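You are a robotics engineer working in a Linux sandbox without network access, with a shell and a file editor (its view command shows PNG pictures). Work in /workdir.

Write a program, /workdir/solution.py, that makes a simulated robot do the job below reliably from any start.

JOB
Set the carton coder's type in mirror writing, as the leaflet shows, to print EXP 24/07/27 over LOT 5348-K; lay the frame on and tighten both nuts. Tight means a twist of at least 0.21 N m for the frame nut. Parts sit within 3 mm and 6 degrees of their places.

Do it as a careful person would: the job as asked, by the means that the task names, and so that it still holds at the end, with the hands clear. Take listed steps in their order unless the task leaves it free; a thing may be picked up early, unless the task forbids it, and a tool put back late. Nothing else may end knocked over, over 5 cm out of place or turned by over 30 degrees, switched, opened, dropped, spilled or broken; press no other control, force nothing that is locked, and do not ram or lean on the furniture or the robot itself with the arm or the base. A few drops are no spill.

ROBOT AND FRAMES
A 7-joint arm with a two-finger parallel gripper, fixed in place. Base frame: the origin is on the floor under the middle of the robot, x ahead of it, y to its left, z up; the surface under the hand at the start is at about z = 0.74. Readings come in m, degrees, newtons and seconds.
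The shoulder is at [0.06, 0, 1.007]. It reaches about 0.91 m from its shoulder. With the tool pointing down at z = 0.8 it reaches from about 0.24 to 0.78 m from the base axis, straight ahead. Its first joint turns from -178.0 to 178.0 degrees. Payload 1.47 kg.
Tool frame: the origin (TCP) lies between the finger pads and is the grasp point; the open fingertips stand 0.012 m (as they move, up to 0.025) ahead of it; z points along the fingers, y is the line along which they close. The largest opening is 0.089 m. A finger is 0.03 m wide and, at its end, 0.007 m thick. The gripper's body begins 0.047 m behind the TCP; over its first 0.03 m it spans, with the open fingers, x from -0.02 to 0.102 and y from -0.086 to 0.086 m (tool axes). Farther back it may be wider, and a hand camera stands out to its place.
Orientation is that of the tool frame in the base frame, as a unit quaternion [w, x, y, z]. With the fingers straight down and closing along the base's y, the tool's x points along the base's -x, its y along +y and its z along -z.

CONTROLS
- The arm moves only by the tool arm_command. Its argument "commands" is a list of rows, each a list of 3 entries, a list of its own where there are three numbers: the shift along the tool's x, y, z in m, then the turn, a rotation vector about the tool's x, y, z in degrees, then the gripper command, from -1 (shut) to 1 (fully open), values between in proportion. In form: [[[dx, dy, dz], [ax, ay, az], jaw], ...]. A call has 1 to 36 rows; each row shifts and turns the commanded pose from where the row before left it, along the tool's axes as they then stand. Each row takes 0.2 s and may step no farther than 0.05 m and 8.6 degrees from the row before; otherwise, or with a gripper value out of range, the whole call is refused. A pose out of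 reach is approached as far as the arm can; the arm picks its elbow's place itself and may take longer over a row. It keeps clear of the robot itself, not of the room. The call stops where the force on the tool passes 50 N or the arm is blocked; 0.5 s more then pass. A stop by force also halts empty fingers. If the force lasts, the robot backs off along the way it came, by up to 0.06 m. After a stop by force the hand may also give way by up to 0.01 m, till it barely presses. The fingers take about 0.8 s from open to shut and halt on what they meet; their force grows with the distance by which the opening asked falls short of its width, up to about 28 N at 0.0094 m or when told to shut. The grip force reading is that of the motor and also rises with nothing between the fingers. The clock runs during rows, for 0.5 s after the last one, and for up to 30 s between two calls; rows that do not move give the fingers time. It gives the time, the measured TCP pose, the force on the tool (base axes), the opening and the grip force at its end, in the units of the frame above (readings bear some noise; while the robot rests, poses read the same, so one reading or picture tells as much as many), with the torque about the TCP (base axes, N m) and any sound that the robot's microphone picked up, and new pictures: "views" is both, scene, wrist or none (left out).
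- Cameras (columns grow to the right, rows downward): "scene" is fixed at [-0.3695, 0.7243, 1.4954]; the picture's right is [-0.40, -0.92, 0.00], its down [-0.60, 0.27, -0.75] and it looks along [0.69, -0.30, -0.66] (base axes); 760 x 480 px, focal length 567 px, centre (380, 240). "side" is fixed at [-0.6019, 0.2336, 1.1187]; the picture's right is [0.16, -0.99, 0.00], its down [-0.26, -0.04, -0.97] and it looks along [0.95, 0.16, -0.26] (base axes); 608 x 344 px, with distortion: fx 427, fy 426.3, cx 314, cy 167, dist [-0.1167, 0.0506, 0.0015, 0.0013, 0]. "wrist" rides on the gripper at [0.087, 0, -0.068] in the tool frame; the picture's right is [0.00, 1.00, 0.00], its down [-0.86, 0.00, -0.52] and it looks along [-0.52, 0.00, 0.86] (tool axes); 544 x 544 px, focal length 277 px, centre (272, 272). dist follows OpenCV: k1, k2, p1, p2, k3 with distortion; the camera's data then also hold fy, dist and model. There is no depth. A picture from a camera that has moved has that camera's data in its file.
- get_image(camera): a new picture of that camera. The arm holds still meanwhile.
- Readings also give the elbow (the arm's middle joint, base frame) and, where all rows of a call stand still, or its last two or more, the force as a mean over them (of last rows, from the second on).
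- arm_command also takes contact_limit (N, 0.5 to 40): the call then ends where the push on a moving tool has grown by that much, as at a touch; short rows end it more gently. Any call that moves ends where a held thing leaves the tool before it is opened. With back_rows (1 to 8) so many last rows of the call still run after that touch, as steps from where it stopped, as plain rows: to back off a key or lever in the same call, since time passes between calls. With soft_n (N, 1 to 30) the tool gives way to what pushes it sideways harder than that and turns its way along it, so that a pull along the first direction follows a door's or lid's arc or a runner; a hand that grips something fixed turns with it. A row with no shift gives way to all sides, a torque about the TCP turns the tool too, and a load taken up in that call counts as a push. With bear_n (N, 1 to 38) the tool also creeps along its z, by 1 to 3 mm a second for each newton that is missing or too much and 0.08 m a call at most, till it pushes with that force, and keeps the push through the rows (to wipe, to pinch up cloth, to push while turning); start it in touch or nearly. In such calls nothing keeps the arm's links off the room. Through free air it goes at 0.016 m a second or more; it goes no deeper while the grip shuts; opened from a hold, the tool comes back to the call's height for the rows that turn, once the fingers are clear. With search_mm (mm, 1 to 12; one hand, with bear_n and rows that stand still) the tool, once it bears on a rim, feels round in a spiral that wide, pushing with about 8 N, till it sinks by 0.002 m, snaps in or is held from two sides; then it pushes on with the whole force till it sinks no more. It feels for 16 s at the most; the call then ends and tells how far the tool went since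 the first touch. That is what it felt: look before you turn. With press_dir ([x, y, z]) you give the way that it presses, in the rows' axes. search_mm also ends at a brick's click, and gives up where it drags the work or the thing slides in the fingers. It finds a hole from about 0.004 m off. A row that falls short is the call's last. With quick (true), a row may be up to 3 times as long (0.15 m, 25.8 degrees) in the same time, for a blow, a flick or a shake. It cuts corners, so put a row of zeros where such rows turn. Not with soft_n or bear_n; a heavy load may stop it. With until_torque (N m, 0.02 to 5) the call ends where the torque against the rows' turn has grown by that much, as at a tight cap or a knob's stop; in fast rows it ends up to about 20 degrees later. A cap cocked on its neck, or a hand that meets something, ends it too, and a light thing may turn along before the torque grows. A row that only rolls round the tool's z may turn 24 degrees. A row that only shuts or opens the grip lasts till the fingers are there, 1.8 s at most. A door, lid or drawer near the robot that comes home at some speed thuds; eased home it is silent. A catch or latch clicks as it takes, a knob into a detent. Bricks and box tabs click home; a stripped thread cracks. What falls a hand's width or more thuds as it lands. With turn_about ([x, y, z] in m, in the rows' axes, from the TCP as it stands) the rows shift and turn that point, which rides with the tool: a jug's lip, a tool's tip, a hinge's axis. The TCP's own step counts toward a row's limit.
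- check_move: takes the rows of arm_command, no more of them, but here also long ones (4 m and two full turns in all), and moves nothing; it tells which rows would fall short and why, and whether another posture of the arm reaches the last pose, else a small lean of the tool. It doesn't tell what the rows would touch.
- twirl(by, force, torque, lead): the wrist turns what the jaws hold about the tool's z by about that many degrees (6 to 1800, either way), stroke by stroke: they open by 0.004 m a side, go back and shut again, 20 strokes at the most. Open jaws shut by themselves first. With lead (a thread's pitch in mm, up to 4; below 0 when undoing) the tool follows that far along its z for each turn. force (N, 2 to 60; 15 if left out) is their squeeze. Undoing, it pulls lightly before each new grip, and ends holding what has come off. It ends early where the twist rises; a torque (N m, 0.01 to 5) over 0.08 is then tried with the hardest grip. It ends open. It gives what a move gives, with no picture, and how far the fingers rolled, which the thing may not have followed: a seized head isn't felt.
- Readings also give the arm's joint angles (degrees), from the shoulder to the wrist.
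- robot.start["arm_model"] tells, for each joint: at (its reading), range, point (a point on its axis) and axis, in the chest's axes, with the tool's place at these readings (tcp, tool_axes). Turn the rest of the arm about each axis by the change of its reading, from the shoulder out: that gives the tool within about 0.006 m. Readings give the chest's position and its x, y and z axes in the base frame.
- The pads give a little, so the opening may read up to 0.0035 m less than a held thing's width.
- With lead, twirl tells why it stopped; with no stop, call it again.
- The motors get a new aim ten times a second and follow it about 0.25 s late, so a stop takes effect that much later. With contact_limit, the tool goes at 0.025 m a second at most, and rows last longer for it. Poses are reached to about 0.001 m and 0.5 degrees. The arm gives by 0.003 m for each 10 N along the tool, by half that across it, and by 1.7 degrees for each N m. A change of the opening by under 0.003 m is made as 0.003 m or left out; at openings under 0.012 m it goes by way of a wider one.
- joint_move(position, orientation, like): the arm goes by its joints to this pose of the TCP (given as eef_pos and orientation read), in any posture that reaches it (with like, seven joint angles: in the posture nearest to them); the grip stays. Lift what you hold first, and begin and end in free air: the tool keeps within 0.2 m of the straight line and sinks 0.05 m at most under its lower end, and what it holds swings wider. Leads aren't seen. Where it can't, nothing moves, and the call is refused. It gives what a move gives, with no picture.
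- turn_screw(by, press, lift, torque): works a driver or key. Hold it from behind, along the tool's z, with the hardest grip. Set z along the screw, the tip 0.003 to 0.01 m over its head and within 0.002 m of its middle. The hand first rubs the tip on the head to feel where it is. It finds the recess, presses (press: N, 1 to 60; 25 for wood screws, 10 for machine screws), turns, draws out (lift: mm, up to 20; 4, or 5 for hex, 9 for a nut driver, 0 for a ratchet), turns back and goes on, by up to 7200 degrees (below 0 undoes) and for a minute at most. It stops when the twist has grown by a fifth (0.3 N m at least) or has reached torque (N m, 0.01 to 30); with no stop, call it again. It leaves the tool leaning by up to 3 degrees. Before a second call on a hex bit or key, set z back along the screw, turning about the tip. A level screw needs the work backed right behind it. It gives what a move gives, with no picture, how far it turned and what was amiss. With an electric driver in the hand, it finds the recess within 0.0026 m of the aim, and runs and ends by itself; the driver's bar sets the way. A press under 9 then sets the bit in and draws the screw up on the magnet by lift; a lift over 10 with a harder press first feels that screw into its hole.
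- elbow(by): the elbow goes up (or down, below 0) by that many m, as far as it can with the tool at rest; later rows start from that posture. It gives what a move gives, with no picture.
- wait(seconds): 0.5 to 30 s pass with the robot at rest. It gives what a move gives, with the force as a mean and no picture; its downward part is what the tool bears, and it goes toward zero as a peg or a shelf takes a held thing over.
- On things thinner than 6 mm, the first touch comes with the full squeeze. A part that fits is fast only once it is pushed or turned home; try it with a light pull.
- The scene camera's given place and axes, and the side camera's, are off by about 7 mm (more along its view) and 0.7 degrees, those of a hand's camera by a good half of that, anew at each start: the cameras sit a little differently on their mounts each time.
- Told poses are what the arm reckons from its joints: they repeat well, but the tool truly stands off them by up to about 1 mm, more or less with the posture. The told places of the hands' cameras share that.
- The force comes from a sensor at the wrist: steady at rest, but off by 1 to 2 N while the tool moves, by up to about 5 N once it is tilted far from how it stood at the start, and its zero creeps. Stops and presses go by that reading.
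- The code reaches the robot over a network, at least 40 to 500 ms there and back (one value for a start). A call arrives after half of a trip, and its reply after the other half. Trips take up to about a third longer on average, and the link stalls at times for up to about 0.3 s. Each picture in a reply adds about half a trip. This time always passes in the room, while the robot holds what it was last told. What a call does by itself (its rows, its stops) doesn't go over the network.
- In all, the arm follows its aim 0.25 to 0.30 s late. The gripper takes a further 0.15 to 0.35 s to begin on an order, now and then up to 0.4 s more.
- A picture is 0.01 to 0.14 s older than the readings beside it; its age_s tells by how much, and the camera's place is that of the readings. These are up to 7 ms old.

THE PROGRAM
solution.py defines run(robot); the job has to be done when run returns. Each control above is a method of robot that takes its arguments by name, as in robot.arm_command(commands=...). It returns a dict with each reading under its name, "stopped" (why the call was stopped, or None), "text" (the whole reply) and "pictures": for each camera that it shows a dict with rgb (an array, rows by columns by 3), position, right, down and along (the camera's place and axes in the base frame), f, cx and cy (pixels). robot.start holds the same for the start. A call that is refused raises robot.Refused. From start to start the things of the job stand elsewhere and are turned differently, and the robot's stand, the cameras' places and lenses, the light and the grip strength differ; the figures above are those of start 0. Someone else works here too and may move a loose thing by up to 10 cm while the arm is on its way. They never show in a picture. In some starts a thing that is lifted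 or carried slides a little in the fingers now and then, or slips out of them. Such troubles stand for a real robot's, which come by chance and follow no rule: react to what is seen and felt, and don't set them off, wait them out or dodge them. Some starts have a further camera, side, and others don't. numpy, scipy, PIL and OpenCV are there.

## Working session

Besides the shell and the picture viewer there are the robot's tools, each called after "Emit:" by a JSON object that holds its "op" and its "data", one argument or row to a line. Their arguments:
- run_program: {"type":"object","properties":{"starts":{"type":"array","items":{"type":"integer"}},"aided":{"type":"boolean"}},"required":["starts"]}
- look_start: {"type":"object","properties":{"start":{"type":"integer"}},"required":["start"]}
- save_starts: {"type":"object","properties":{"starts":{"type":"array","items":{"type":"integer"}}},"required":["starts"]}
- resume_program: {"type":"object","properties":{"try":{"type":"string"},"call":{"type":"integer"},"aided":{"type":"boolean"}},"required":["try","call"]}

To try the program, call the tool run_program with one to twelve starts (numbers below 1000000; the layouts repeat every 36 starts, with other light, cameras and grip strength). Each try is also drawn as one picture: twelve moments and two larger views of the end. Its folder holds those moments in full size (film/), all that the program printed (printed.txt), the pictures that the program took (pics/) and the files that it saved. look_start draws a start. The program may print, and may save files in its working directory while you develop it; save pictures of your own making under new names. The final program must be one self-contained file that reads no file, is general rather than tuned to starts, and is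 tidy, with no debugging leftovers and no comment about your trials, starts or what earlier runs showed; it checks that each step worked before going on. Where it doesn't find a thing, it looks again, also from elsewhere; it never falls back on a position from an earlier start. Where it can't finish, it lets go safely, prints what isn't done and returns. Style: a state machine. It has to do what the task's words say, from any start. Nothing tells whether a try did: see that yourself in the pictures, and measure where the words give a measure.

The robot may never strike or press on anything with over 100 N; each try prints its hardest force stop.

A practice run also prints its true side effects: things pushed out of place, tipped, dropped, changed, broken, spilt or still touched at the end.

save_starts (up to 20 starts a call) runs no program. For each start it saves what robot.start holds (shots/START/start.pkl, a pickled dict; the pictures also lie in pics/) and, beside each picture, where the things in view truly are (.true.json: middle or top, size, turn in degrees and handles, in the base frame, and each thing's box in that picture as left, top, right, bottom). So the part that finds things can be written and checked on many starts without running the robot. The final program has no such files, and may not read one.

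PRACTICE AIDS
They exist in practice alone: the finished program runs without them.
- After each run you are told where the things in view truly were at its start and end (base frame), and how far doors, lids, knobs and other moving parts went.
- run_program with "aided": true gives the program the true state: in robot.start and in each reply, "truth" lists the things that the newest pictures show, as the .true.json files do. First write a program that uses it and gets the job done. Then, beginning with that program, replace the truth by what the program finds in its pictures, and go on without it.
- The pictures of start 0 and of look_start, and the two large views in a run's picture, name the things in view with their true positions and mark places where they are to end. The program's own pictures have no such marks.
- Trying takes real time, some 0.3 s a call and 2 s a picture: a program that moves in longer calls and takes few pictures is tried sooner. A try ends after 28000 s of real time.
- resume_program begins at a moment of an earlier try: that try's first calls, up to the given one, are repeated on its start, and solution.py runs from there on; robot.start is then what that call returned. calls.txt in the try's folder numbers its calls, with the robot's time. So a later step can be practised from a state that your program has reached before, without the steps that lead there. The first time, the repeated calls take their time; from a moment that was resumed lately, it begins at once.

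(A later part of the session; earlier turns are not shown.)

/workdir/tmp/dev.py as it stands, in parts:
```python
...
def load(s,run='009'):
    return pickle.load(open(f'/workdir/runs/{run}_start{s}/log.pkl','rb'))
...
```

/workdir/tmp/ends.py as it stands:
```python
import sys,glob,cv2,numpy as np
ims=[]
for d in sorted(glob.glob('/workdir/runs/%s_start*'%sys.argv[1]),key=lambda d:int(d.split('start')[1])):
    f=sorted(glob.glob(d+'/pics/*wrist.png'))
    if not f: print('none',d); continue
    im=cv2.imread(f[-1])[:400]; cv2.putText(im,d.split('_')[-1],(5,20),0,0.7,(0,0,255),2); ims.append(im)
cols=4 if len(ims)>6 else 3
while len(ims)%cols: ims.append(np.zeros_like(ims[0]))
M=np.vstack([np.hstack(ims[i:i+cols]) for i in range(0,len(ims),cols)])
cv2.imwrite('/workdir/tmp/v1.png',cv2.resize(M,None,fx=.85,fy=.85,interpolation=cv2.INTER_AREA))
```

Emit:
{"op": "run_program", "data": {
  "starts": [96,97,98,99,100,101,102,103,104,105]
}}

```text
start 96: the program ran to its end; ended at 1096 s after 362 calls; force stops 0; side effects: none; picture: runs/037_start96/film.png
truly, at the start (base frame, m): expiry word type block middle [0.135, 0.42, 0.757], turned -85.0 degrees; figure two type block middle [0.586, 0.287, 0.761], turned -64.0 degrees; figure four type block middle [0.623, 0.362, 0.761], turned -64.0 degrees; slash type block middle [0.117, 0.68, 0.761], turned -58.0 degrees; figure nought type block middle [0.468, 0.228, 0.761], turned -64.0 degrees; figure seven type block middle [0.202, 0.793, 0.761], turned -58.0 degrees; slash type block middle [0.061, 0.644, 0.761], turned -58.0 degrees; figure two type block middle [0.173, 0.715, 0.761], turned -58.0 degrees; figure seven type block middle [0.645, 0.317, 0.761], turned -64.0 degrees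; lot word type block middle [0.124, 0.5, 0.757], turned 117.0 degrees; figure five type block middle [0.445, 0.273, 0.761], turned -64.0 degrees; figure three type block middle [0.505, 0.303, 0.761], turned -64.0 degrees; figure four type block middle [0.228, 0.751, 0.761], turned -58.0 degrees; figure eight type block middle [0.146, 0.757, 0.761], turned -58.0 degrees; dash type block middle [0.034, 0.687, 0.761], turned -58.0 degrees; letter k type block middle [0.564, 0.332, 0.761], turned -64.0 degrees
truly, at the end (base frame, m): expiry word type block middle [0.38, 0.434, 0.769], turned -45.0 degrees; figure two type block middle [0.279, 0.536, 0.769], turned -45.0 degrees; figure four type block middle [0.29, 0.439, 0.769], turned -45.0 degrees; slash type block middle [0.333, 0.482, 0.769], turned -46.0 degrees; figure nought type block middle [0.319, 0.495, 0.769], turned -45.0 degrees; figure seven type block middle [0.306, 0.508, 0.769], turned -45.0 degrees; slash type block middle [0.292, 0.522, 0.769], turned -45.0 degrees; figure two type block middle [0.36, 0.455, 0.769], turned -45.0 degrees; figure seven type block middle [0.266, 0.549, 0.769], turned -45.0 degrees; lot word type block middle [0.337, 0.392, 0.769], turned -45.0 degrees; figure five type block middle [0.317, 0.413, 0.769], turned -45.0 degrees; figure three type block middle [0.304, 0.426, 0.769], turned -45.0 degrees; figure four type block middle [0.346, 0.468, 0.769], turned -46.0 degrees; figure eight type block middle [0.277, 0.453, 0.769], turned -46.0 degrees; dash type block middle [0.264, 0.467, 0.769], turned -45.0 degrees; letter k type block middle [0.25, 0.48, 0.769], turned -45.0 degrees
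Done: the type is set, the frame is on and both nuts are tight.

start 97: the program ran to its end; ended at 979 s after 365 calls; force stops 0; side effects: none; picture: runs/037_start97/film.png
truly, at the start (base frame, m): expiry word type block middle [0.327, 0.343, 0.757], turned -23.0 degrees; figure two type block middle [0.643, 0.275, 0.761], turned -46.0 degrees; figure four type block middle [0.656, 0.357, 0.761], turned -46.0 degrees; slash type block middle [0.147, 0.623, 0.761], turned -44.0 degrees; figure nought type block middle [0.548, 0.183, 0.761], turned -46.0 degrees; figure seven type block middle [0.204, 0.752, 0.761], turned -44.0 degrees; slash type block middle [0.101, 0.576, 0.761], turned -44.0 degrees; figure two type block middle [0.193, 0.67, 0.761], turned -44.0 degrees; figure seven type block middle [0.69, 0.321, 0.761], turned -46.0 degrees; lot word type block middle [0.239, 0.446, 0.757], turned -17.0 degrees; figure five type block middle [0.513, 0.219, 0.761], turned -46.0 degrees; figure three type block middle [0.561, 0.265, 0.761], turned -46.0 degrees; figure four type block middle [0.24, 0.717, 0.761], turned -44.0 degrees; figure eight type block middle [0.158, 0.705, 0.761], turned -44.0 degrees; dash type block middle [0.065, 0.611, 0.761], turned -44.0 degrees; letter k type block middle [0.608, 0.311, 0.761], turned -46.0 degrees
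truly, at the end (base frame, m): expiry word type block middle [0.451, 0.434, 0.769], turned -45.0 degrees; figure two type block middle [0.35, 0.535, 0.769], turned -45.0 degrees; figure four type block middle [0.361, 0.44, 0.769], turned -45.0 degrees; slash type block middle [0.404, 0.481, 0.769], turned -45.0 degrees; figure nought type block middle [0.39, 0.495, 0.769], turned -45.0 degrees; figure seven type block middle [0.377, 0.509, 0.769], turned -45.0 degrees; slash type block middle [0.363, 0.522, 0.769], turned -45.0 degrees; figure two type block middle [0.431, 0.455, 0.769], turned -45.0 degrees; figure seven type block middle [0.337, 0.549, 0.769], turned -45.0 degrees; lot word type block middle [0.408, 0.392, 0.769], turned -45.0 degrees; figure five type block middle [0.388, 0.413, 0.769], turned -46.0 degrees; figure three type block middle [0.375, 0.426, 0.769], turned -45.0 degrees; figure four type block middle [0.417, 0.468, 0.769], turned -45.0 degrees; figure eight type block middle [0.348, 0.453, 0.769], turned -45.0 degrees; dash type block middle [0.334, 0.466, 0.769], turned -45.0 degrees; letter k type block middle [0.321, 0.48, 0.769], turned -45.0 degrees
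Done: the type is set, the frame is on and both nuts are tight.

start 98: the program ran to its end; ended at 1101 s after 376 calls; force stops 0; side effects: none; picture: runs/037_start98/film.png
truly, at the start (base frame, m): expiry word type block middle [0.307, 0.24, 0.757], turned -104.0 degrees; figure two type block middle [0.553, 0.239, 0.761], turned -49.0 degrees; figure four type block middle [0.57, 0.32, 0.761], turned -49.0 degrees; slash type block middle [0.135, 0.63, 0.761], turned -51.0 degrees; figure nought type block middle [0.454, 0.152, 0.761], turned -49.0 degrees; figure seven type block middle [0.205, 0.753, 0.761], turned -51.0 degrees; slash type block middle [0.084, 0.588, 0.761], turned -51.0 degrees; figure two type block middle [0.186, 0.672, 0.761], turned -51.0 degrees; figure seven type block middle [0.603, 0.283, 0.761], turned -49.0 degrees; lot word type block middle [0.203, 0.329, 0.757], turned -150.0 degrees; figure five type block middle [0.421, 0.19, 0.761], turned -49.0 degrees; figure three type block middle [0.471, 0.233, 0.761], turned -49.0 degrees; figure four type block middle [0.237, 0.714, 0.761], turned -51.0 degrees; figure eight type block middle [0.154, 0.711, 0.761], turned -51.0 degrees; dash type block middle [0.052, 0.627, 0.761], turned -51.0 degrees; letter k type block middle [0.52, 0.277, 0.761], turned -49.0 degrees
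truly, at the end (base frame, m): expiry word type block middle [0.416, 0.399, 0.769], turned -45.0 degrees; figure two type block middle [0.315, 0.5, 0.769], turned -45.0 degrees; figure four type block middle [0.382, 0.433, 0.769], turned -45.0 degrees; slash type block middle [0.368, 0.447, 0.769], turned -45.0 degrees; figure nought type block middle [0.355, 0.46, 0.769], turned -45.0 degrees; figure seven type block middle [0.302, 0.513, 0.769], turned -45.0 degrees; slash type block middle [0.328, 0.487, 0.769], turned -45.0 degrees; figure two type block middle [0.396, 0.419, 0.769], turned -45.0 degrees; figure seven type block middle [0.342, 0.474, 0.769], turned -45.0 degrees; lot word type block middle [0.373, 0.357, 0.769], turned -45.0 degrees; figure five type block middle [0.353, 0.377, 0.769], turned -45.0 degrees; figure three type block middle [0.34, 0.391, 0.769], turned -45.0 degrees; figure four type block middle [0.326, 0.404, 0.769], turned -45.0 degrees; figure eight type block middle [0.313, 0.418, 0.769], turned -45.0 degrees; dash type block middle [0.299, 0.431, 0.769], turned -45.0 degrees; letter k type block middle [0.286, 0.444, 0.769], turned -45.0 degrees
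Done: the type is set, the frame is on and both nuts are tight.

start 99: the program ran to its end; ended at 1043 s after 368 calls; force stops 0; side effects: none; picture: runs/037_start99/film.png
truly, at the start (base frame, m): expiry word type block middle [0.163, 0.408, 0.757], turned -163.0 degrees; figure two type block middle [0.511, 0.314, 0.761], turned -37.0 degrees; figure four type block middle [0.511, 0.397, 0.761], turned -37.0 degrees; slash type block middle [0.085, 0.668, 0.761], turned -47.0 degrees; figure nought type block middle [0.432, 0.209, 0.761], turned -37.0 degrees; figure seven type block middle [0.146, 0.795, 0.761], turned -47.0 degrees; slash type block middle [0.037, 0.623, 0.761], turned -47.0 degrees; figure two type block middle [0.133, 0.713, 0.761], turned -47.0 degrees; figure seven type block middle [0.551, 0.367, 0.761], turned -37.0 degrees; lot word type block middle [0.238, 0.342, 0.757], turned 126.0 degrees; figure five type block middle [0.392, 0.239, 0.761], turned -37.0 degrees; figure three type block middle [0.432, 0.292, 0.761], turned -37.0 degrees; figure four type block middle [0.181, 0.759, 0.761], turned -47.0 degrees; figure eight type block middle [0.099, 0.75, 0.761], turned -47.0 degrees; dash type block middle [0.003, 0.659, 0.761], turned -47.0 degrees; letter k type block middle [0.471, 0.344, 0.761], turned -37.0 degrees
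truly, at the end (base frame, m): expiry word type block middle [0.345, 0.47, 0.769], turned -45.0 degrees; figure two type block middle [0.244, 0.571, 0.769], turned -45.0 degrees; figure four type block middle [0.311, 0.504, 0.769], turned -45.0 degrees; slash type block middle [0.298, 0.517, 0.769], turned -45.0 degrees; figure nought type block middle [0.284, 0.531, 0.769], turned -45.0 degrees; figure seven type block middle [0.23, 0.584, 0.769], turned -45.0 degrees; slash type block middle [0.257, 0.558, 0.769], turned -45.0 degrees; figure two type block middle [0.325, 0.491, 0.769], turned -45.0 degrees; figure seven type block middle [0.271, 0.544, 0.769], turned -45.0 degrees; lot word type block middle [0.303, 0.428, 0.769], turned -45.0 degrees; figure five type block middle [0.282, 0.448, 0.769], turned -45.0 degrees; figure three type block middle [0.269, 0.461, 0.769], turned -45.0 degrees; figure four type block middle [0.255, 0.475, 0.769], turned -45.0 degrees; figure eight type block middle [0.242, 0.488, 0.769], turned -45.0 degrees; dash type block middle [0.228, 0.502, 0.769], turned -45.0 degrees; letter k type block middle [0.215, 0.515, 0.769], turned -45.0 degrees
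Done: the type is set, the frame is on and both nuts are tight.

start 100: the program ran to its end; ended at 881 s after 309 calls; force stops 0; side effects: none; picture: runs/037_start100/film.png
truly, at the start (base frame, m): expiry word type block middle [0.268, -0.063, 0.757], turned 27.0 degrees; figure two type block middle [0.515, -0.244, 0.761], turned -92.0 degrees; figure four type block middle [0.582, -0.197, 0.761], turned -92.0 degrees; slash type block middle [0.458, 0.311, 0.761], turned -80.0 degrees; figure nought type block middle [0.383, -0.24, 0.761], turned -92.0 degrees; figure seven type block middle [0.579, 0.383, 0.761], turned -80.0 degrees; slash type block middle [0.393, 0.299, 0.761], turned -80.0 degrees; figure two type block middle [0.523, 0.322, 0.761], turned -80.0 degrees; figure seven type block middle [0.581, -0.247, 0.761], turned -92.0 degrees; lot word type block middle [0.288, 0.316, 0.757], turned 152.0 degrees; figure five type block middle [0.385, -0.19, 0.761], turned -92.0 degrees; figure three type block middle [0.451, -0.192, 0.761], turned -92.0 degrees; figure four type block middle [0.588, 0.334, 0.761], turned -80.0 degrees; figure eight type block middle [0.514, 0.372, 0.761], turned -80.0 degrees; dash type block middle [0.384, 0.348, 0.761], turned -80.0 degrees; letter k type block middle [0.516, -0.194, 0.761], turned -92.0 degrees
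truly, at the end (base frame, m): expiry word type block middle [0.475, -0.011, 0.769], turned -90.0 degrees; figure two type block middle [0.476, 0.132, 0.769], turned -90.0 degrees; figure four type block middle [0.476, 0.037, 0.769], turned -89.0 degrees; slash type block middle [0.476, 0.113, 0.769], turned -90.0 degrees; figure nought type block middle [0.475, 0.075, 0.769], turned -90.0 degrees; figure seven type block middle [0.476, 0.151, 0.769], turned -90.0 degrees; slash type block middle [0.475, 0.056, 0.769], turned -90.0 degrees; figure two type block middle [0.476, 0.018, 0.769], turned -90.0 degrees; figure seven type block middle [0.476, 0.094, 0.769], turned -90.0 degrees; lot word type block middle [0.416, -0.01, 0.769], turned -90.0 degrees; figure five type block middle [0.416, 0.018, 0.769], turned -90.0 degrees; figure three type block middle [0.416, 0.037, 0.769], turned -90.0 degrees; figure four type block middle [0.416, 0.056, 0.769], turned -90.0 degrees; figure eight type block middle [0.416, 0.075, 0.769], turned -90.0 degrees; dash type block middle [0.416, 0.094, 0.769], turned -90.0 degrees; letter k type block middle [0.415, 0.113, 0.769], turned -90.0 degrees
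Done: the type is set, the frame is on and both nuts are tight.

start 101: the program ran to its end; ended at 1202 s after 420 calls; force stops 0; side effects: none; picture: runs/037_start101/film.png
truly, at the start (base frame, m): expiry word type block middle [0.088, 0.455, 0.757], turned -170.0 degrees; figure two type block middle [0.499, 0.261, 0.761], turned -71.0 degrees; figure four type block middle [0.545, 0.33, 0.761], turned -71.0 degrees; slash type block middle [0.055, 0.609, 0.761], turned -43.0 degrees; figure nought type block middle [0.374, 0.217, 0.761], turned -71.0 degrees; figure seven type block middle [0.107, 0.74, 0.761], turned -43.0 degrees; slash type block middle [0.01, 0.56, 0.761], turned -43.0 degrees; figure two type block middle [0.099, 0.657, 0.761], turned -43.0 degrees; figure seven type block middle [0.561, 0.282, 0.761], turned -71.0 degrees; lot word type block middle [0.119, 0.382, 0.757], turned 100.0 degrees; figure five type block middle [0.358, 0.264, 0.761], turned -71.0 degrees; figure three type block middle [0.42, 0.286, 0.761], turned -71.0 degrees; figure four type block middle [0.144, 0.706, 0.761], turned -43.0 degrees; figure eight type block middle [0.062, 0.691, 0.761], turned -43.0 degrees; dash type block middle [-0.027, 0.594, 0.761], turned -43.0 degrees; letter k type block middle [0.483, 0.308, 0.761], turned -71.0 degrees
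truly, at the end (base frame, m): expiry word type block middle [0.309, 0.435, 0.769], turned -45.0 degrees; figure two type block middle [0.209, 0.536, 0.769], turned -45.0 degrees; figure four type block middle [0.219, 0.44, 0.769], turned -45.0 degrees; slash type block middle [0.262, 0.482, 0.769], turned -45.0 degrees; figure nought type block middle [0.248, 0.496, 0.769], turned -45.0 degrees; figure seven type block middle [0.235, 0.509, 0.769], turned -45.0 degrees; slash type block middle [0.222, 0.523, 0.769], turned -45.0 degrees; figure two type block middle [0.289, 0.455, 0.769], turned -45.0 degrees; figure seven type block middle [0.195, 0.549, 0.769], turned -45.0 degrees; lot word type block middle [0.266, 0.393, 0.769], turned -45.0 degrees; figure five type block middle [0.246, 0.413, 0.769], turned -45.0 degrees; figure three type block middle [0.233, 0.426, 0.769], turned -45.0 degrees; figure four type block middle [0.275, 0.469, 0.769], turned -45.0 degrees; figure eight type block middle [0.206, 0.453, 0.769], turned -45.0 degrees; dash type block middle [0.192, 0.467, 0.769], turned -45.0 degrees; letter k type block middle [0.179, 0.48, 0.769], turned -45.0 degrees
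Done: the type is set, the frame is on and both nuts are tight.

start 102: the program ran to its end; ended at 974 s after 325 calls; force stops 0; side effects: none; picture: runs/037_start102/film.png
truly, at the start (base frame, m): expiry word type block middle [0.335, -0.131, 0.757], turned -86.0 degrees; figure two type block middle [0.51, -0.295, 0.761], turned -81.0 degrees; figure four type block middle [0.567, -0.235, 0.761], turned -81.0 degrees; slash type block middle [0.481, 0.257, 0.761], turned -95.0 degrees; figure nought type block middle [0.38, -0.316, 0.761], turned -81.0 degrees; figure seven type block middle [0.617, 0.295, 0.761], turned -95.0 degrees; slash type block middle [0.416, 0.263, 0.761], turned -95.0 degrees; figure two type block middle [0.547, 0.251, 0.761], turned -95.0 degrees; figure seven type block middle [0.575, -0.284, 0.761], turned -81.0 degrees; lot word type block middle [0.327, 0.396, 0.757], turned 36.0 degrees; figure five type block middle [0.372, -0.267, 0.761], turned -81.0 degrees; figure three type block middle [0.437, -0.256, 0.761], turned -81.0 degrees; figure four type block middle [0.613, 0.245, 0.761], turned -95.0 degrees; figure eight type block middle [0.552, 0.301, 0.761], turned -95.0 degrees; dash type block middle [0.42, 0.313, 0.761], turned -95.0 degrees; letter k type block middle [0.502, -0.245, 0.761], turned -81.0 degrees
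truly, at the end (base frame, m): expiry word type block middle [0.476, -0.061, 0.769], turned -90.0 degrees; figure two type block middle [0.476, 0.082, 0.769], turned -90.0 degrees; figure four type block middle [0.476, -0.013, 0.769], turned -90.0 degrees; slash type block middle [0.476, 0.006, 0.769], turned -90.0 degrees; figure nought type block middle [0.476, 0.025, 0.769], turned -90.0 degrees; figure seven type block middle [0.476, 0.1, 0.769], turned -90.0 degrees; slash type block middle [0.476, 0.063, 0.769], turned -90.0 degrees; figure two type block middle [0.476, -0.032, 0.769], turned -90.0 degrees; figure seven type block middle [0.476, 0.044, 0.769], turned -90.0 degrees; lot word type block middle [0.416, -0.061, 0.769], turned -90.0 degrees; figure five type block middle [0.416, -0.033, 0.769], turned -90.0 degrees; figure three type block middle [0.416, -0.013, 0.769], turned -90.0 degrees; figure four type block middle [0.416, 0.005, 0.769], turned -90.0 degrees; figure eight type block middle [0.416, 0.025, 0.769], turned -90.0 degrees; dash type block middle [0.416, 0.044, 0.769], turned -90.0 degrees; letter k type block middle [0.416, 0.063, 0.769], turned -90.0 degrees
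Done: the type is set, the frame is on and both nuts are tight.

start 103: the program ran to its end; ended at 1019 s after 363 calls; force stops 0; side effects: none; picture: runs/037_start103/film.png
truly, at the start (base frame, m): expiry word type block middle [0.32, 0.284, 0.757], turned 65.0 degrees; figure two type block middle [0.526, 0.28, 0.761], turned -47.0 degrees; figure four type block middle [0.54, 0.361, 0.761], turned -47.0 degrees; slash type block middle [0.101, 0.646, 0.761], turned -32.0 degrees; figure nought type block middle [0.43, 0.189, 0.761], turned -47.0 degrees; figure seven type block middle [0.129, 0.784, 0.761], turned -32.0 degrees; slash type block middle [0.065, 0.59, 0.761], turned -32.0 degrees; figure two type block middle [0.136, 0.702, 0.761], turned -32.0 degrees; figure seven type block middle [0.574, 0.325, 0.761], turned -47.0 degrees; lot word type block middle [0.25, 0.353, 0.757], turned -100.0 degrees; figure five type block middle [0.396, 0.225, 0.761], turned -47.0 degrees; figure three type block middle [0.444, 0.271, 0.761], turned -47.0 degrees; figure four type block middle [0.171, 0.757, 0.761], turned -32.0 degrees; figure eight type block middle [0.094, 0.728, 0.761], turned -32.0 degrees; dash type block middle [0.023, 0.617, 0.761], turned -32.0 degrees; letter k type block middle [0.492, 0.316, 0.761], turned -47.0 degrees
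truly, at the end (base frame, m): expiry word type block middle [0.38, 0.434, 0.769], turned -45.0 degrees; figure two type block middle [0.279, 0.536, 0.769], turned -45.0 degrees; figure four type block middle [0.346, 0.468, 0.769], turned -45.0 degrees; slash type block middle [0.292, 0.522, 0.769], turned -45.0 degrees; figure nought type block middle [0.319, 0.495, 0.769], turned -45.0 degrees; figure seven type block middle [0.266, 0.549, 0.769], turned -45.0 degrees; slash type block middle [0.333, 0.482, 0.769], turned -45.0 degrees; figure two type block middle [0.36, 0.455, 0.769], turned -45.0 degrees; figure seven type block middle [0.306, 0.509, 0.769], turned -45.0 degrees; lot word type block middle [0.337, 0.392, 0.769], turned -45.0 degrees; figure five type block middle [0.317, 0.412, 0.769], turned -46.0 degrees; figure three type block middle [0.304, 0.426, 0.769], turned -45.0 degrees; figure four type block middle [0.29, 0.44, 0.769], turned -45.0 degrees; figure eight type block middle [0.277, 0.453, 0.769], turned -45.0 degrees; dash type block middle [0.264, 0.467, 0.769], turned -45.0 degrees; letter k type block middle [0.25, 0.48, 0.769], turned -45.0 degrees
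Done: the type is set, the frame is on and both nuts are tight.

start 104: the program ran to its end; ended at 1073 s after 362 calls; force stops 0; side effects: none; picture: runs/037_start104/film.png
truly, at the start (base frame, m): expiry word type block middle [0.461, 0.225, 0.757], turned -127.0 degrees; figure two type block middle [0.719, 0.211, 0.761], turned -46.0 degrees; figure four type block middle [0.732, 0.293, 0.761], turned -46.0 degrees; slash type block middle [0.246, 0.546, 0.761], turned -44.0 degrees; figure nought type block middle [0.624, 0.119, 0.761], turned -46.0 degrees; figure seven type block middle [0.303, 0.675, 0.761], turned -44.0 degrees; slash type block middle [0.2, 0.499, 0.761], turned -44.0 degrees; figure two type block middle [0.292, 0.593, 0.761], turned -44.0 degrees; figure seven type block middle [0.767, 0.257, 0.761], turned -46.0 degrees; lot word type block middle [0.291, 0.304, 0.757], turned 170.0 degrees; figure five type block middle [0.59, 0.155, 0.761], turned -46.0 degrees; figure three type block middle [0.637, 0.201, 0.761], turned -46.0 degrees; figure four type block middle [0.339, 0.64, 0.761], turned -44.0 degrees; figure eight type block middle [0.257, 0.628, 0.761], turned -44.0 degrees; dash type block middle [0.164, 0.534, 0.761], turned -44.0 degrees; letter k type block middle [0.684, 0.247, 0.761], turned -46.0 degrees
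truly, at the end (base frame, m): expiry word type block middle [0.521, 0.364, 0.769], turned -44.0 degrees; figure two type block middle [0.421, 0.465, 0.769], turned -45.0 degrees; figure four type block middle [0.432, 0.369, 0.769], turned -45.0 degrees; slash type block middle [0.474, 0.411, 0.769], turned -45.0 degrees; figure nought type block middle [0.461, 0.425, 0.769], turned -45.0 degrees; figure seven type block middle [0.447, 0.438, 0.769], turned -45.0 degrees; slash type block middle [0.434, 0.452, 0.769], turned -44.0 degrees; figure two type block middle [0.501, 0.384, 0.769], turned -45.0 degrees; figure seven type block middle [0.407, 0.479, 0.769], turned -45.0 degrees; lot word type block middle [0.479, 0.322, 0.769], turned -45.0 degrees; figure five type block middle [0.459, 0.342, 0.769], turned -45.0 degrees; figure three type block middle [0.445, 0.356, 0.769], turned -45.0 degrees; figure four type block middle [0.487, 0.398, 0.769], turned -45.0 degrees; figure eight type block middle [0.418, 0.383, 0.769], turned -45.0 degrees; dash type block middle [0.405, 0.396, 0.769], turned -45.0 degrees; letter k type block middle [0.391, 0.409, 0.769], turned -45.0 degrees
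Done: the type is set, the frame is on and both nuts are tight.

start 105: the program ran to its end; ended at 907 s after 328 calls; force stops 0; side effects: none; picture: runs/037_start105/film.png
truly, at the start (base frame, m): expiry word type block middle [0.384, 0.187, 0.757], turned -18.0 degrees; figure two type block middle [0.581, 0.196, 0.761], turned -44.0 degrees; figure four type block middle [0.591, 0.279, 0.761], turned -44.0 degrees; slash type block middle [0.128, 0.544, 0.761], turned -46.0 degrees; figure nought type block middle [0.489, 0.101, 0.761], turned -44.0 degrees; figure seven type block middle [0.189, 0.671, 0.761], turned -46.0 degrees; slash type block middle [0.08, 0.498, 0.761], turned -46.0 degrees; figure two type block middle [0.176, 0.589, 0.761], turned -46.0 degrees; figure seven type block middle [0.627, 0.244, 0.761], turned -44.0 degrees; lot word type block middle [0.23, 0.38, 0.757], turned -103.0 degrees; figure five type block middle [0.453, 0.136, 0.761], turned -44.0 degrees; figure three type block middle [0.499, 0.183, 0.761], turned -44.0 degrees; figure four type block middle [0.223, 0.635, 0.761], turned -46.0 degrees; figure eight type block middle [0.141, 0.626, 0.761], turned -46.0 degrees; dash type block middle [0.046, 0.535, 0.761], turned -46.0 degrees; letter k type block middle [0.545, 0.231, 0.761], turned -44.0 degrees
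truly, at the end (base frame, m): expiry word type block middle [0.45, 0.364, 0.769], turned -45.0 degrees; figure two type block middle [0.35, 0.465, 0.769], turned -45.0 degrees; figure four type block middle [0.417, 0.398, 0.769], turned -45.0 degrees; slash type block middle [0.403, 0.411, 0.769], turned -45.0 degrees; figure nought type block middle [0.39, 0.425, 0.769], turned -45.0 degrees; figure seven type block middle [0.336, 0.479, 0.769], turned -45.0 degrees; slash type block middle [0.363, 0.452, 0.769], turned -45.0 degrees; figure two type block middle [0.43, 0.384, 0.769], turned -45.0 degrees; figure seven type block middle [0.376, 0.438, 0.769], turned -45.0 degrees; lot word type block middle [0.408, 0.322, 0.769], turned -45.0 degrees; figure five type block middle [0.388, 0.342, 0.769], turned -45.0 degrees; figure three type block middle [0.374, 0.356, 0.769], turned -45.0 degrees; figure four type block middle [0.361, 0.369, 0.769], turned -45.0 degrees; figure eight type block middle [0.347, 0.383, 0.769], turned -46.0 degrees; dash type block middle [0.333, 0.396, 0.769], turned -45.0 degrees; letter k type block middle [0.321, 0.41, 0.769], turned -45.0 degrees
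Done: the type is set, the frame is on and both nuts are tight.
```

```bash
cd /workdir; cmp solution.py runs/037_start96/solution.py && echo same; head -4 runs/037_start101/calls.txt; cut -d' ' -f4- runs/037_*/calls.txt | cut -c1-80 | sort | uniq -c | sort -rn | head; cat $(ls runs/037_start101/pics/*wrist.json | tail -1) | tr -d ' \n' | cut -c1-400; echo; for d in runs/037_start*; do echo $d twirls $(grep -c twirl $d/calls.txt) pics $(ls $d/pics/*wrist.png | wc -l); done; cd tmp && python3 ends.py 037
```

```text
same
1 3.6 s joint_move
2 4.8 s arm_command
3 9.8 s arm_command
4 13.7 s arm_command
   3118 arm_command
    362 check_move
     82 twirl
     16 joint_move
{"position":[0.2404,0.4828,0.9894],"right":[0.9372,-0.3489,-0.002],"down":[-0.3372,-0.9075,0.2505],"along":[-0.0892,-0.2341,-0.9681],"f":277.4,"cx":272.0,"cy":272.0,"age_s":0.05}

runs/037_start100 twirls 8 pics 80
runs/037_start101 twirls 8 pics 106
runs/037_start102 twirls 8 pics 85
runs/037_start103 twirls 9 pics 89
runs/037_start104 twirls 9 pics 90
runs/037_start105 twirls 8 pics 82
runs/037_start96 twirls 8 pics 95
runs/037_start97 twirls 8 pics 89
runs/037_start98 twirls 8 pics 100
runs/037_start99 twirls 8 pics 93
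```

View /workdir/tmp/v1.png

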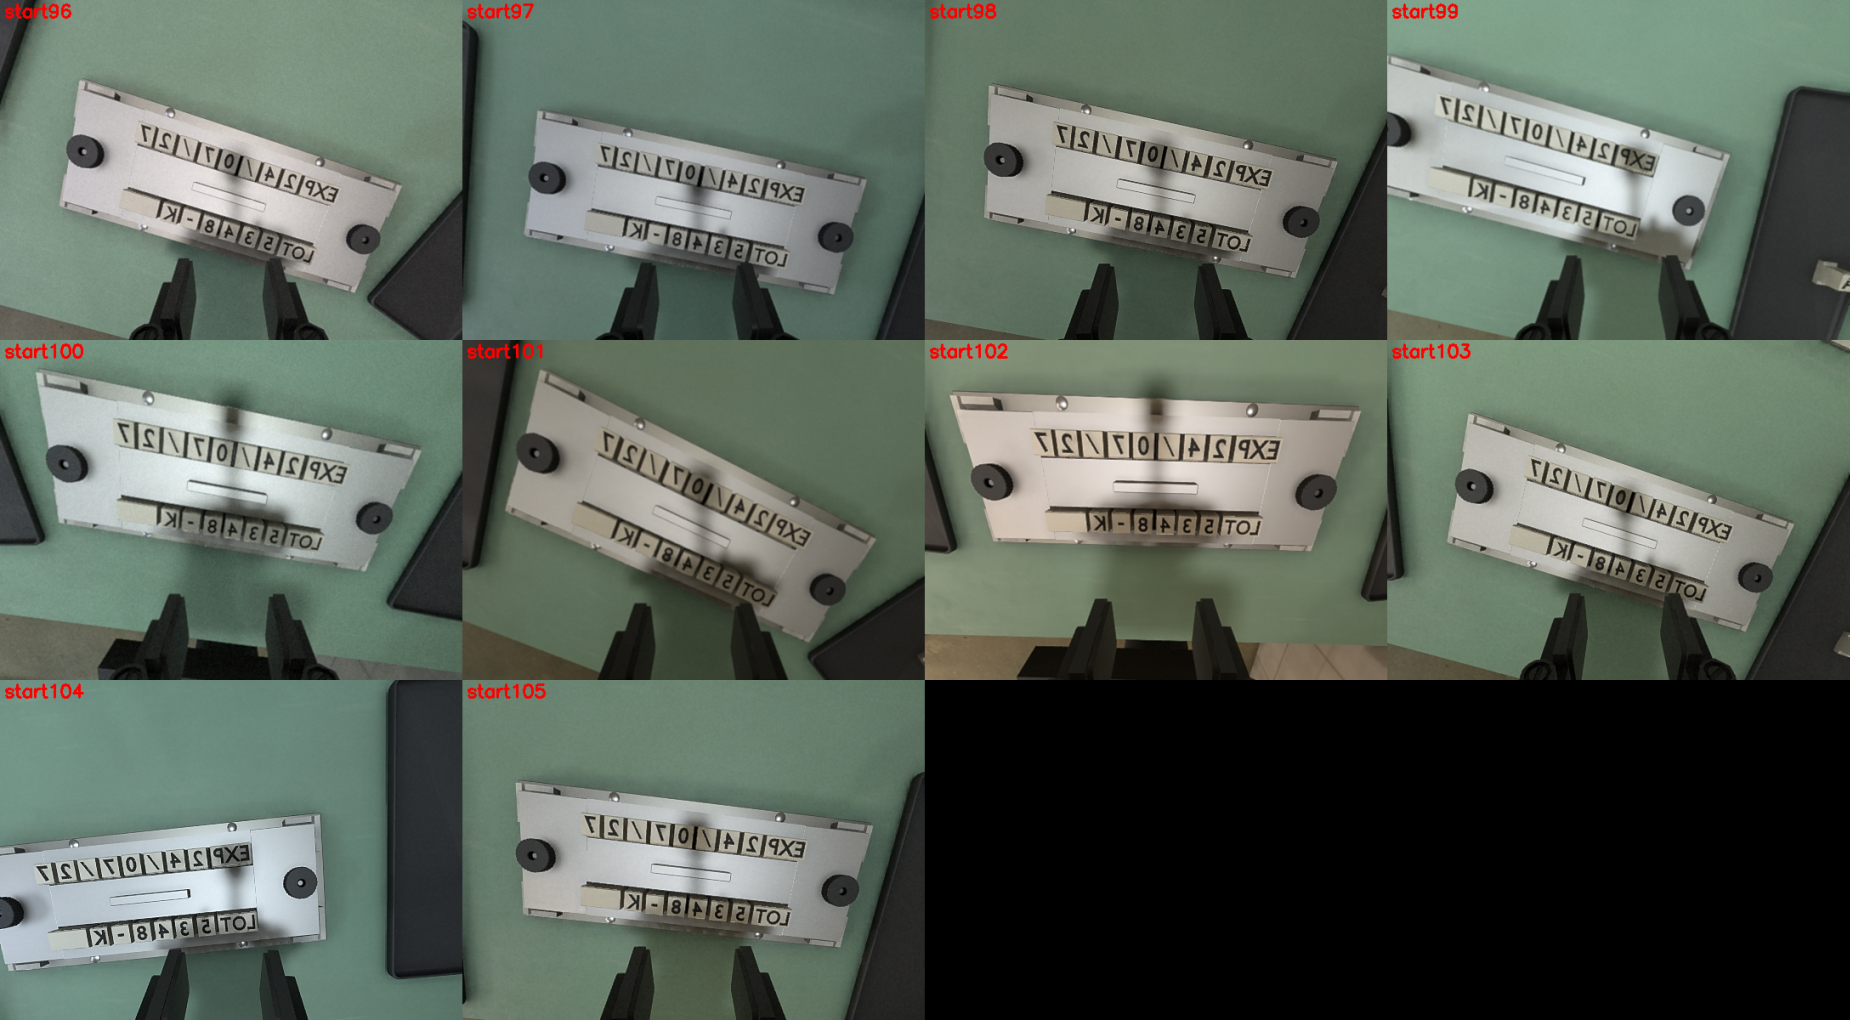

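```bash
cd /workdir/tmp && cat > searches.py <<'E'
import sys,glob,json,cv2,numpy as np
ims=[]
for d in sorted(glob.glob('/workdir/runs/%s_start*'%sys.argv[1]),key=lambda d:int(d.split('start')[1])):
    fs=sorted(glob.glob(d+'/pics/*wrist.json')); z=np.array([json.load(open(f))['position'][2] for f in fs])
    high=abs(z-0.99)<0.004
    runs=[i for i in range(1,len(z)) if high[i] and not high[i-1]]
    mid=[i for i in runs[1:] if not high[i:].all()]
    print(d.split('_')[-1],[(fs[i].split('/')[-1][:3],round(z[i-1],3)) for i in mid])
    for i in mid:
        for k in (i-1,i):
            im=cv2.imread(fs[k].replace('.json','.png')); cv2.putText(im,d.split('start')[-1]+' '+fs[k].split('/')[-1][:3]+(' search' if k==i else ' before'),(5,28),0,1,(0,0,255),2); ims.append(im)
cols=6
while len(ims)%cols: ims.append(np.zeros_like(ims[0]))
M=np.vstack([np.hstack(ims[i:i+cols]) for i in range(0,len(ims),cols)])
cv2.imwrite('/workdir/tmp/v1.png',cv2.resize(M,None,fx=.58,fy=.58,interpolation=cv2.INTER_AREA))
E
python3 searches.py 037
```

```text
start96 [('229', np.float64(0.897)), ('235', np.float64(0.939))]
start97 []
start98 [('206', np.float64(0.918)), ('317', np.float64(0.917))]
start99 []
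start100 []
start101 [('040', np.float64(0.898)), ('109', np.float64(0.919)), ('179', np.float64(0.917)), ('201', np.float64(0.841))]
start102 []
start103 []
start104 []
start105 [('045', np.float64(0.898))]
```

View /workdir/tmp/v1.png

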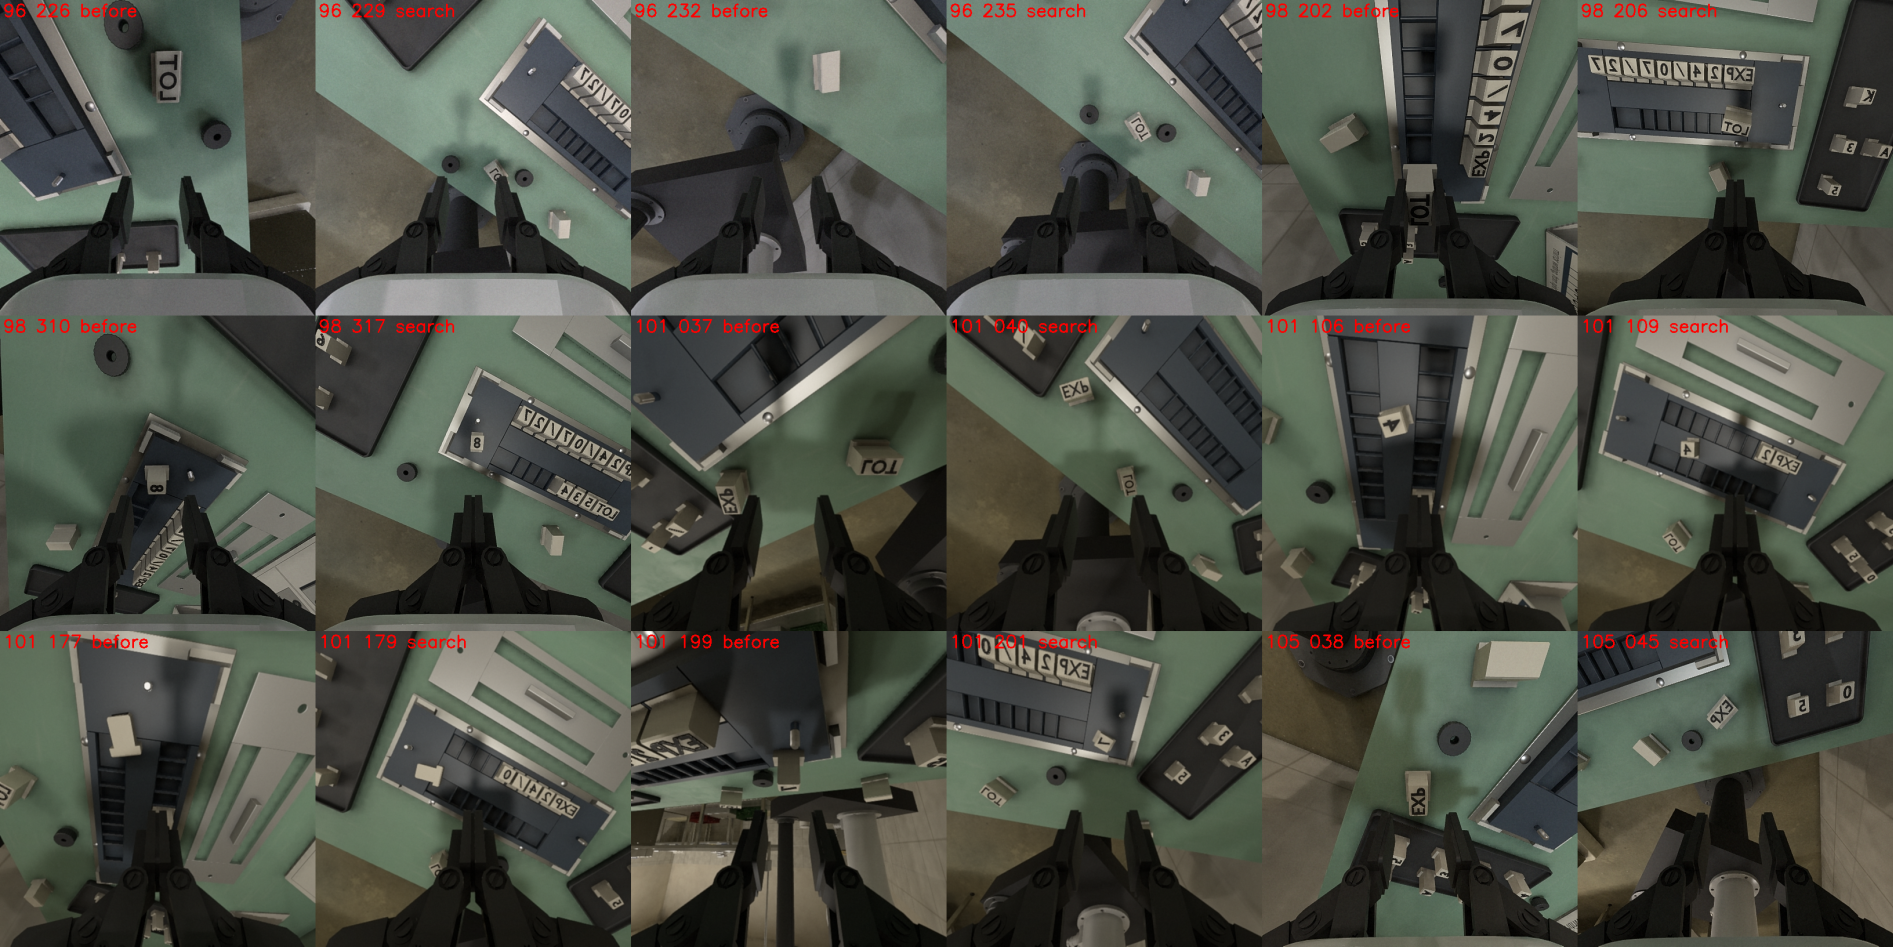

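```bash
cd /workdir && for d in runs/037_start*; do cmp solution.py $d/solution.py; done; python3 -m py_compile solution.py && echo "final file unchanged"
```

```text
final file unchanged
```

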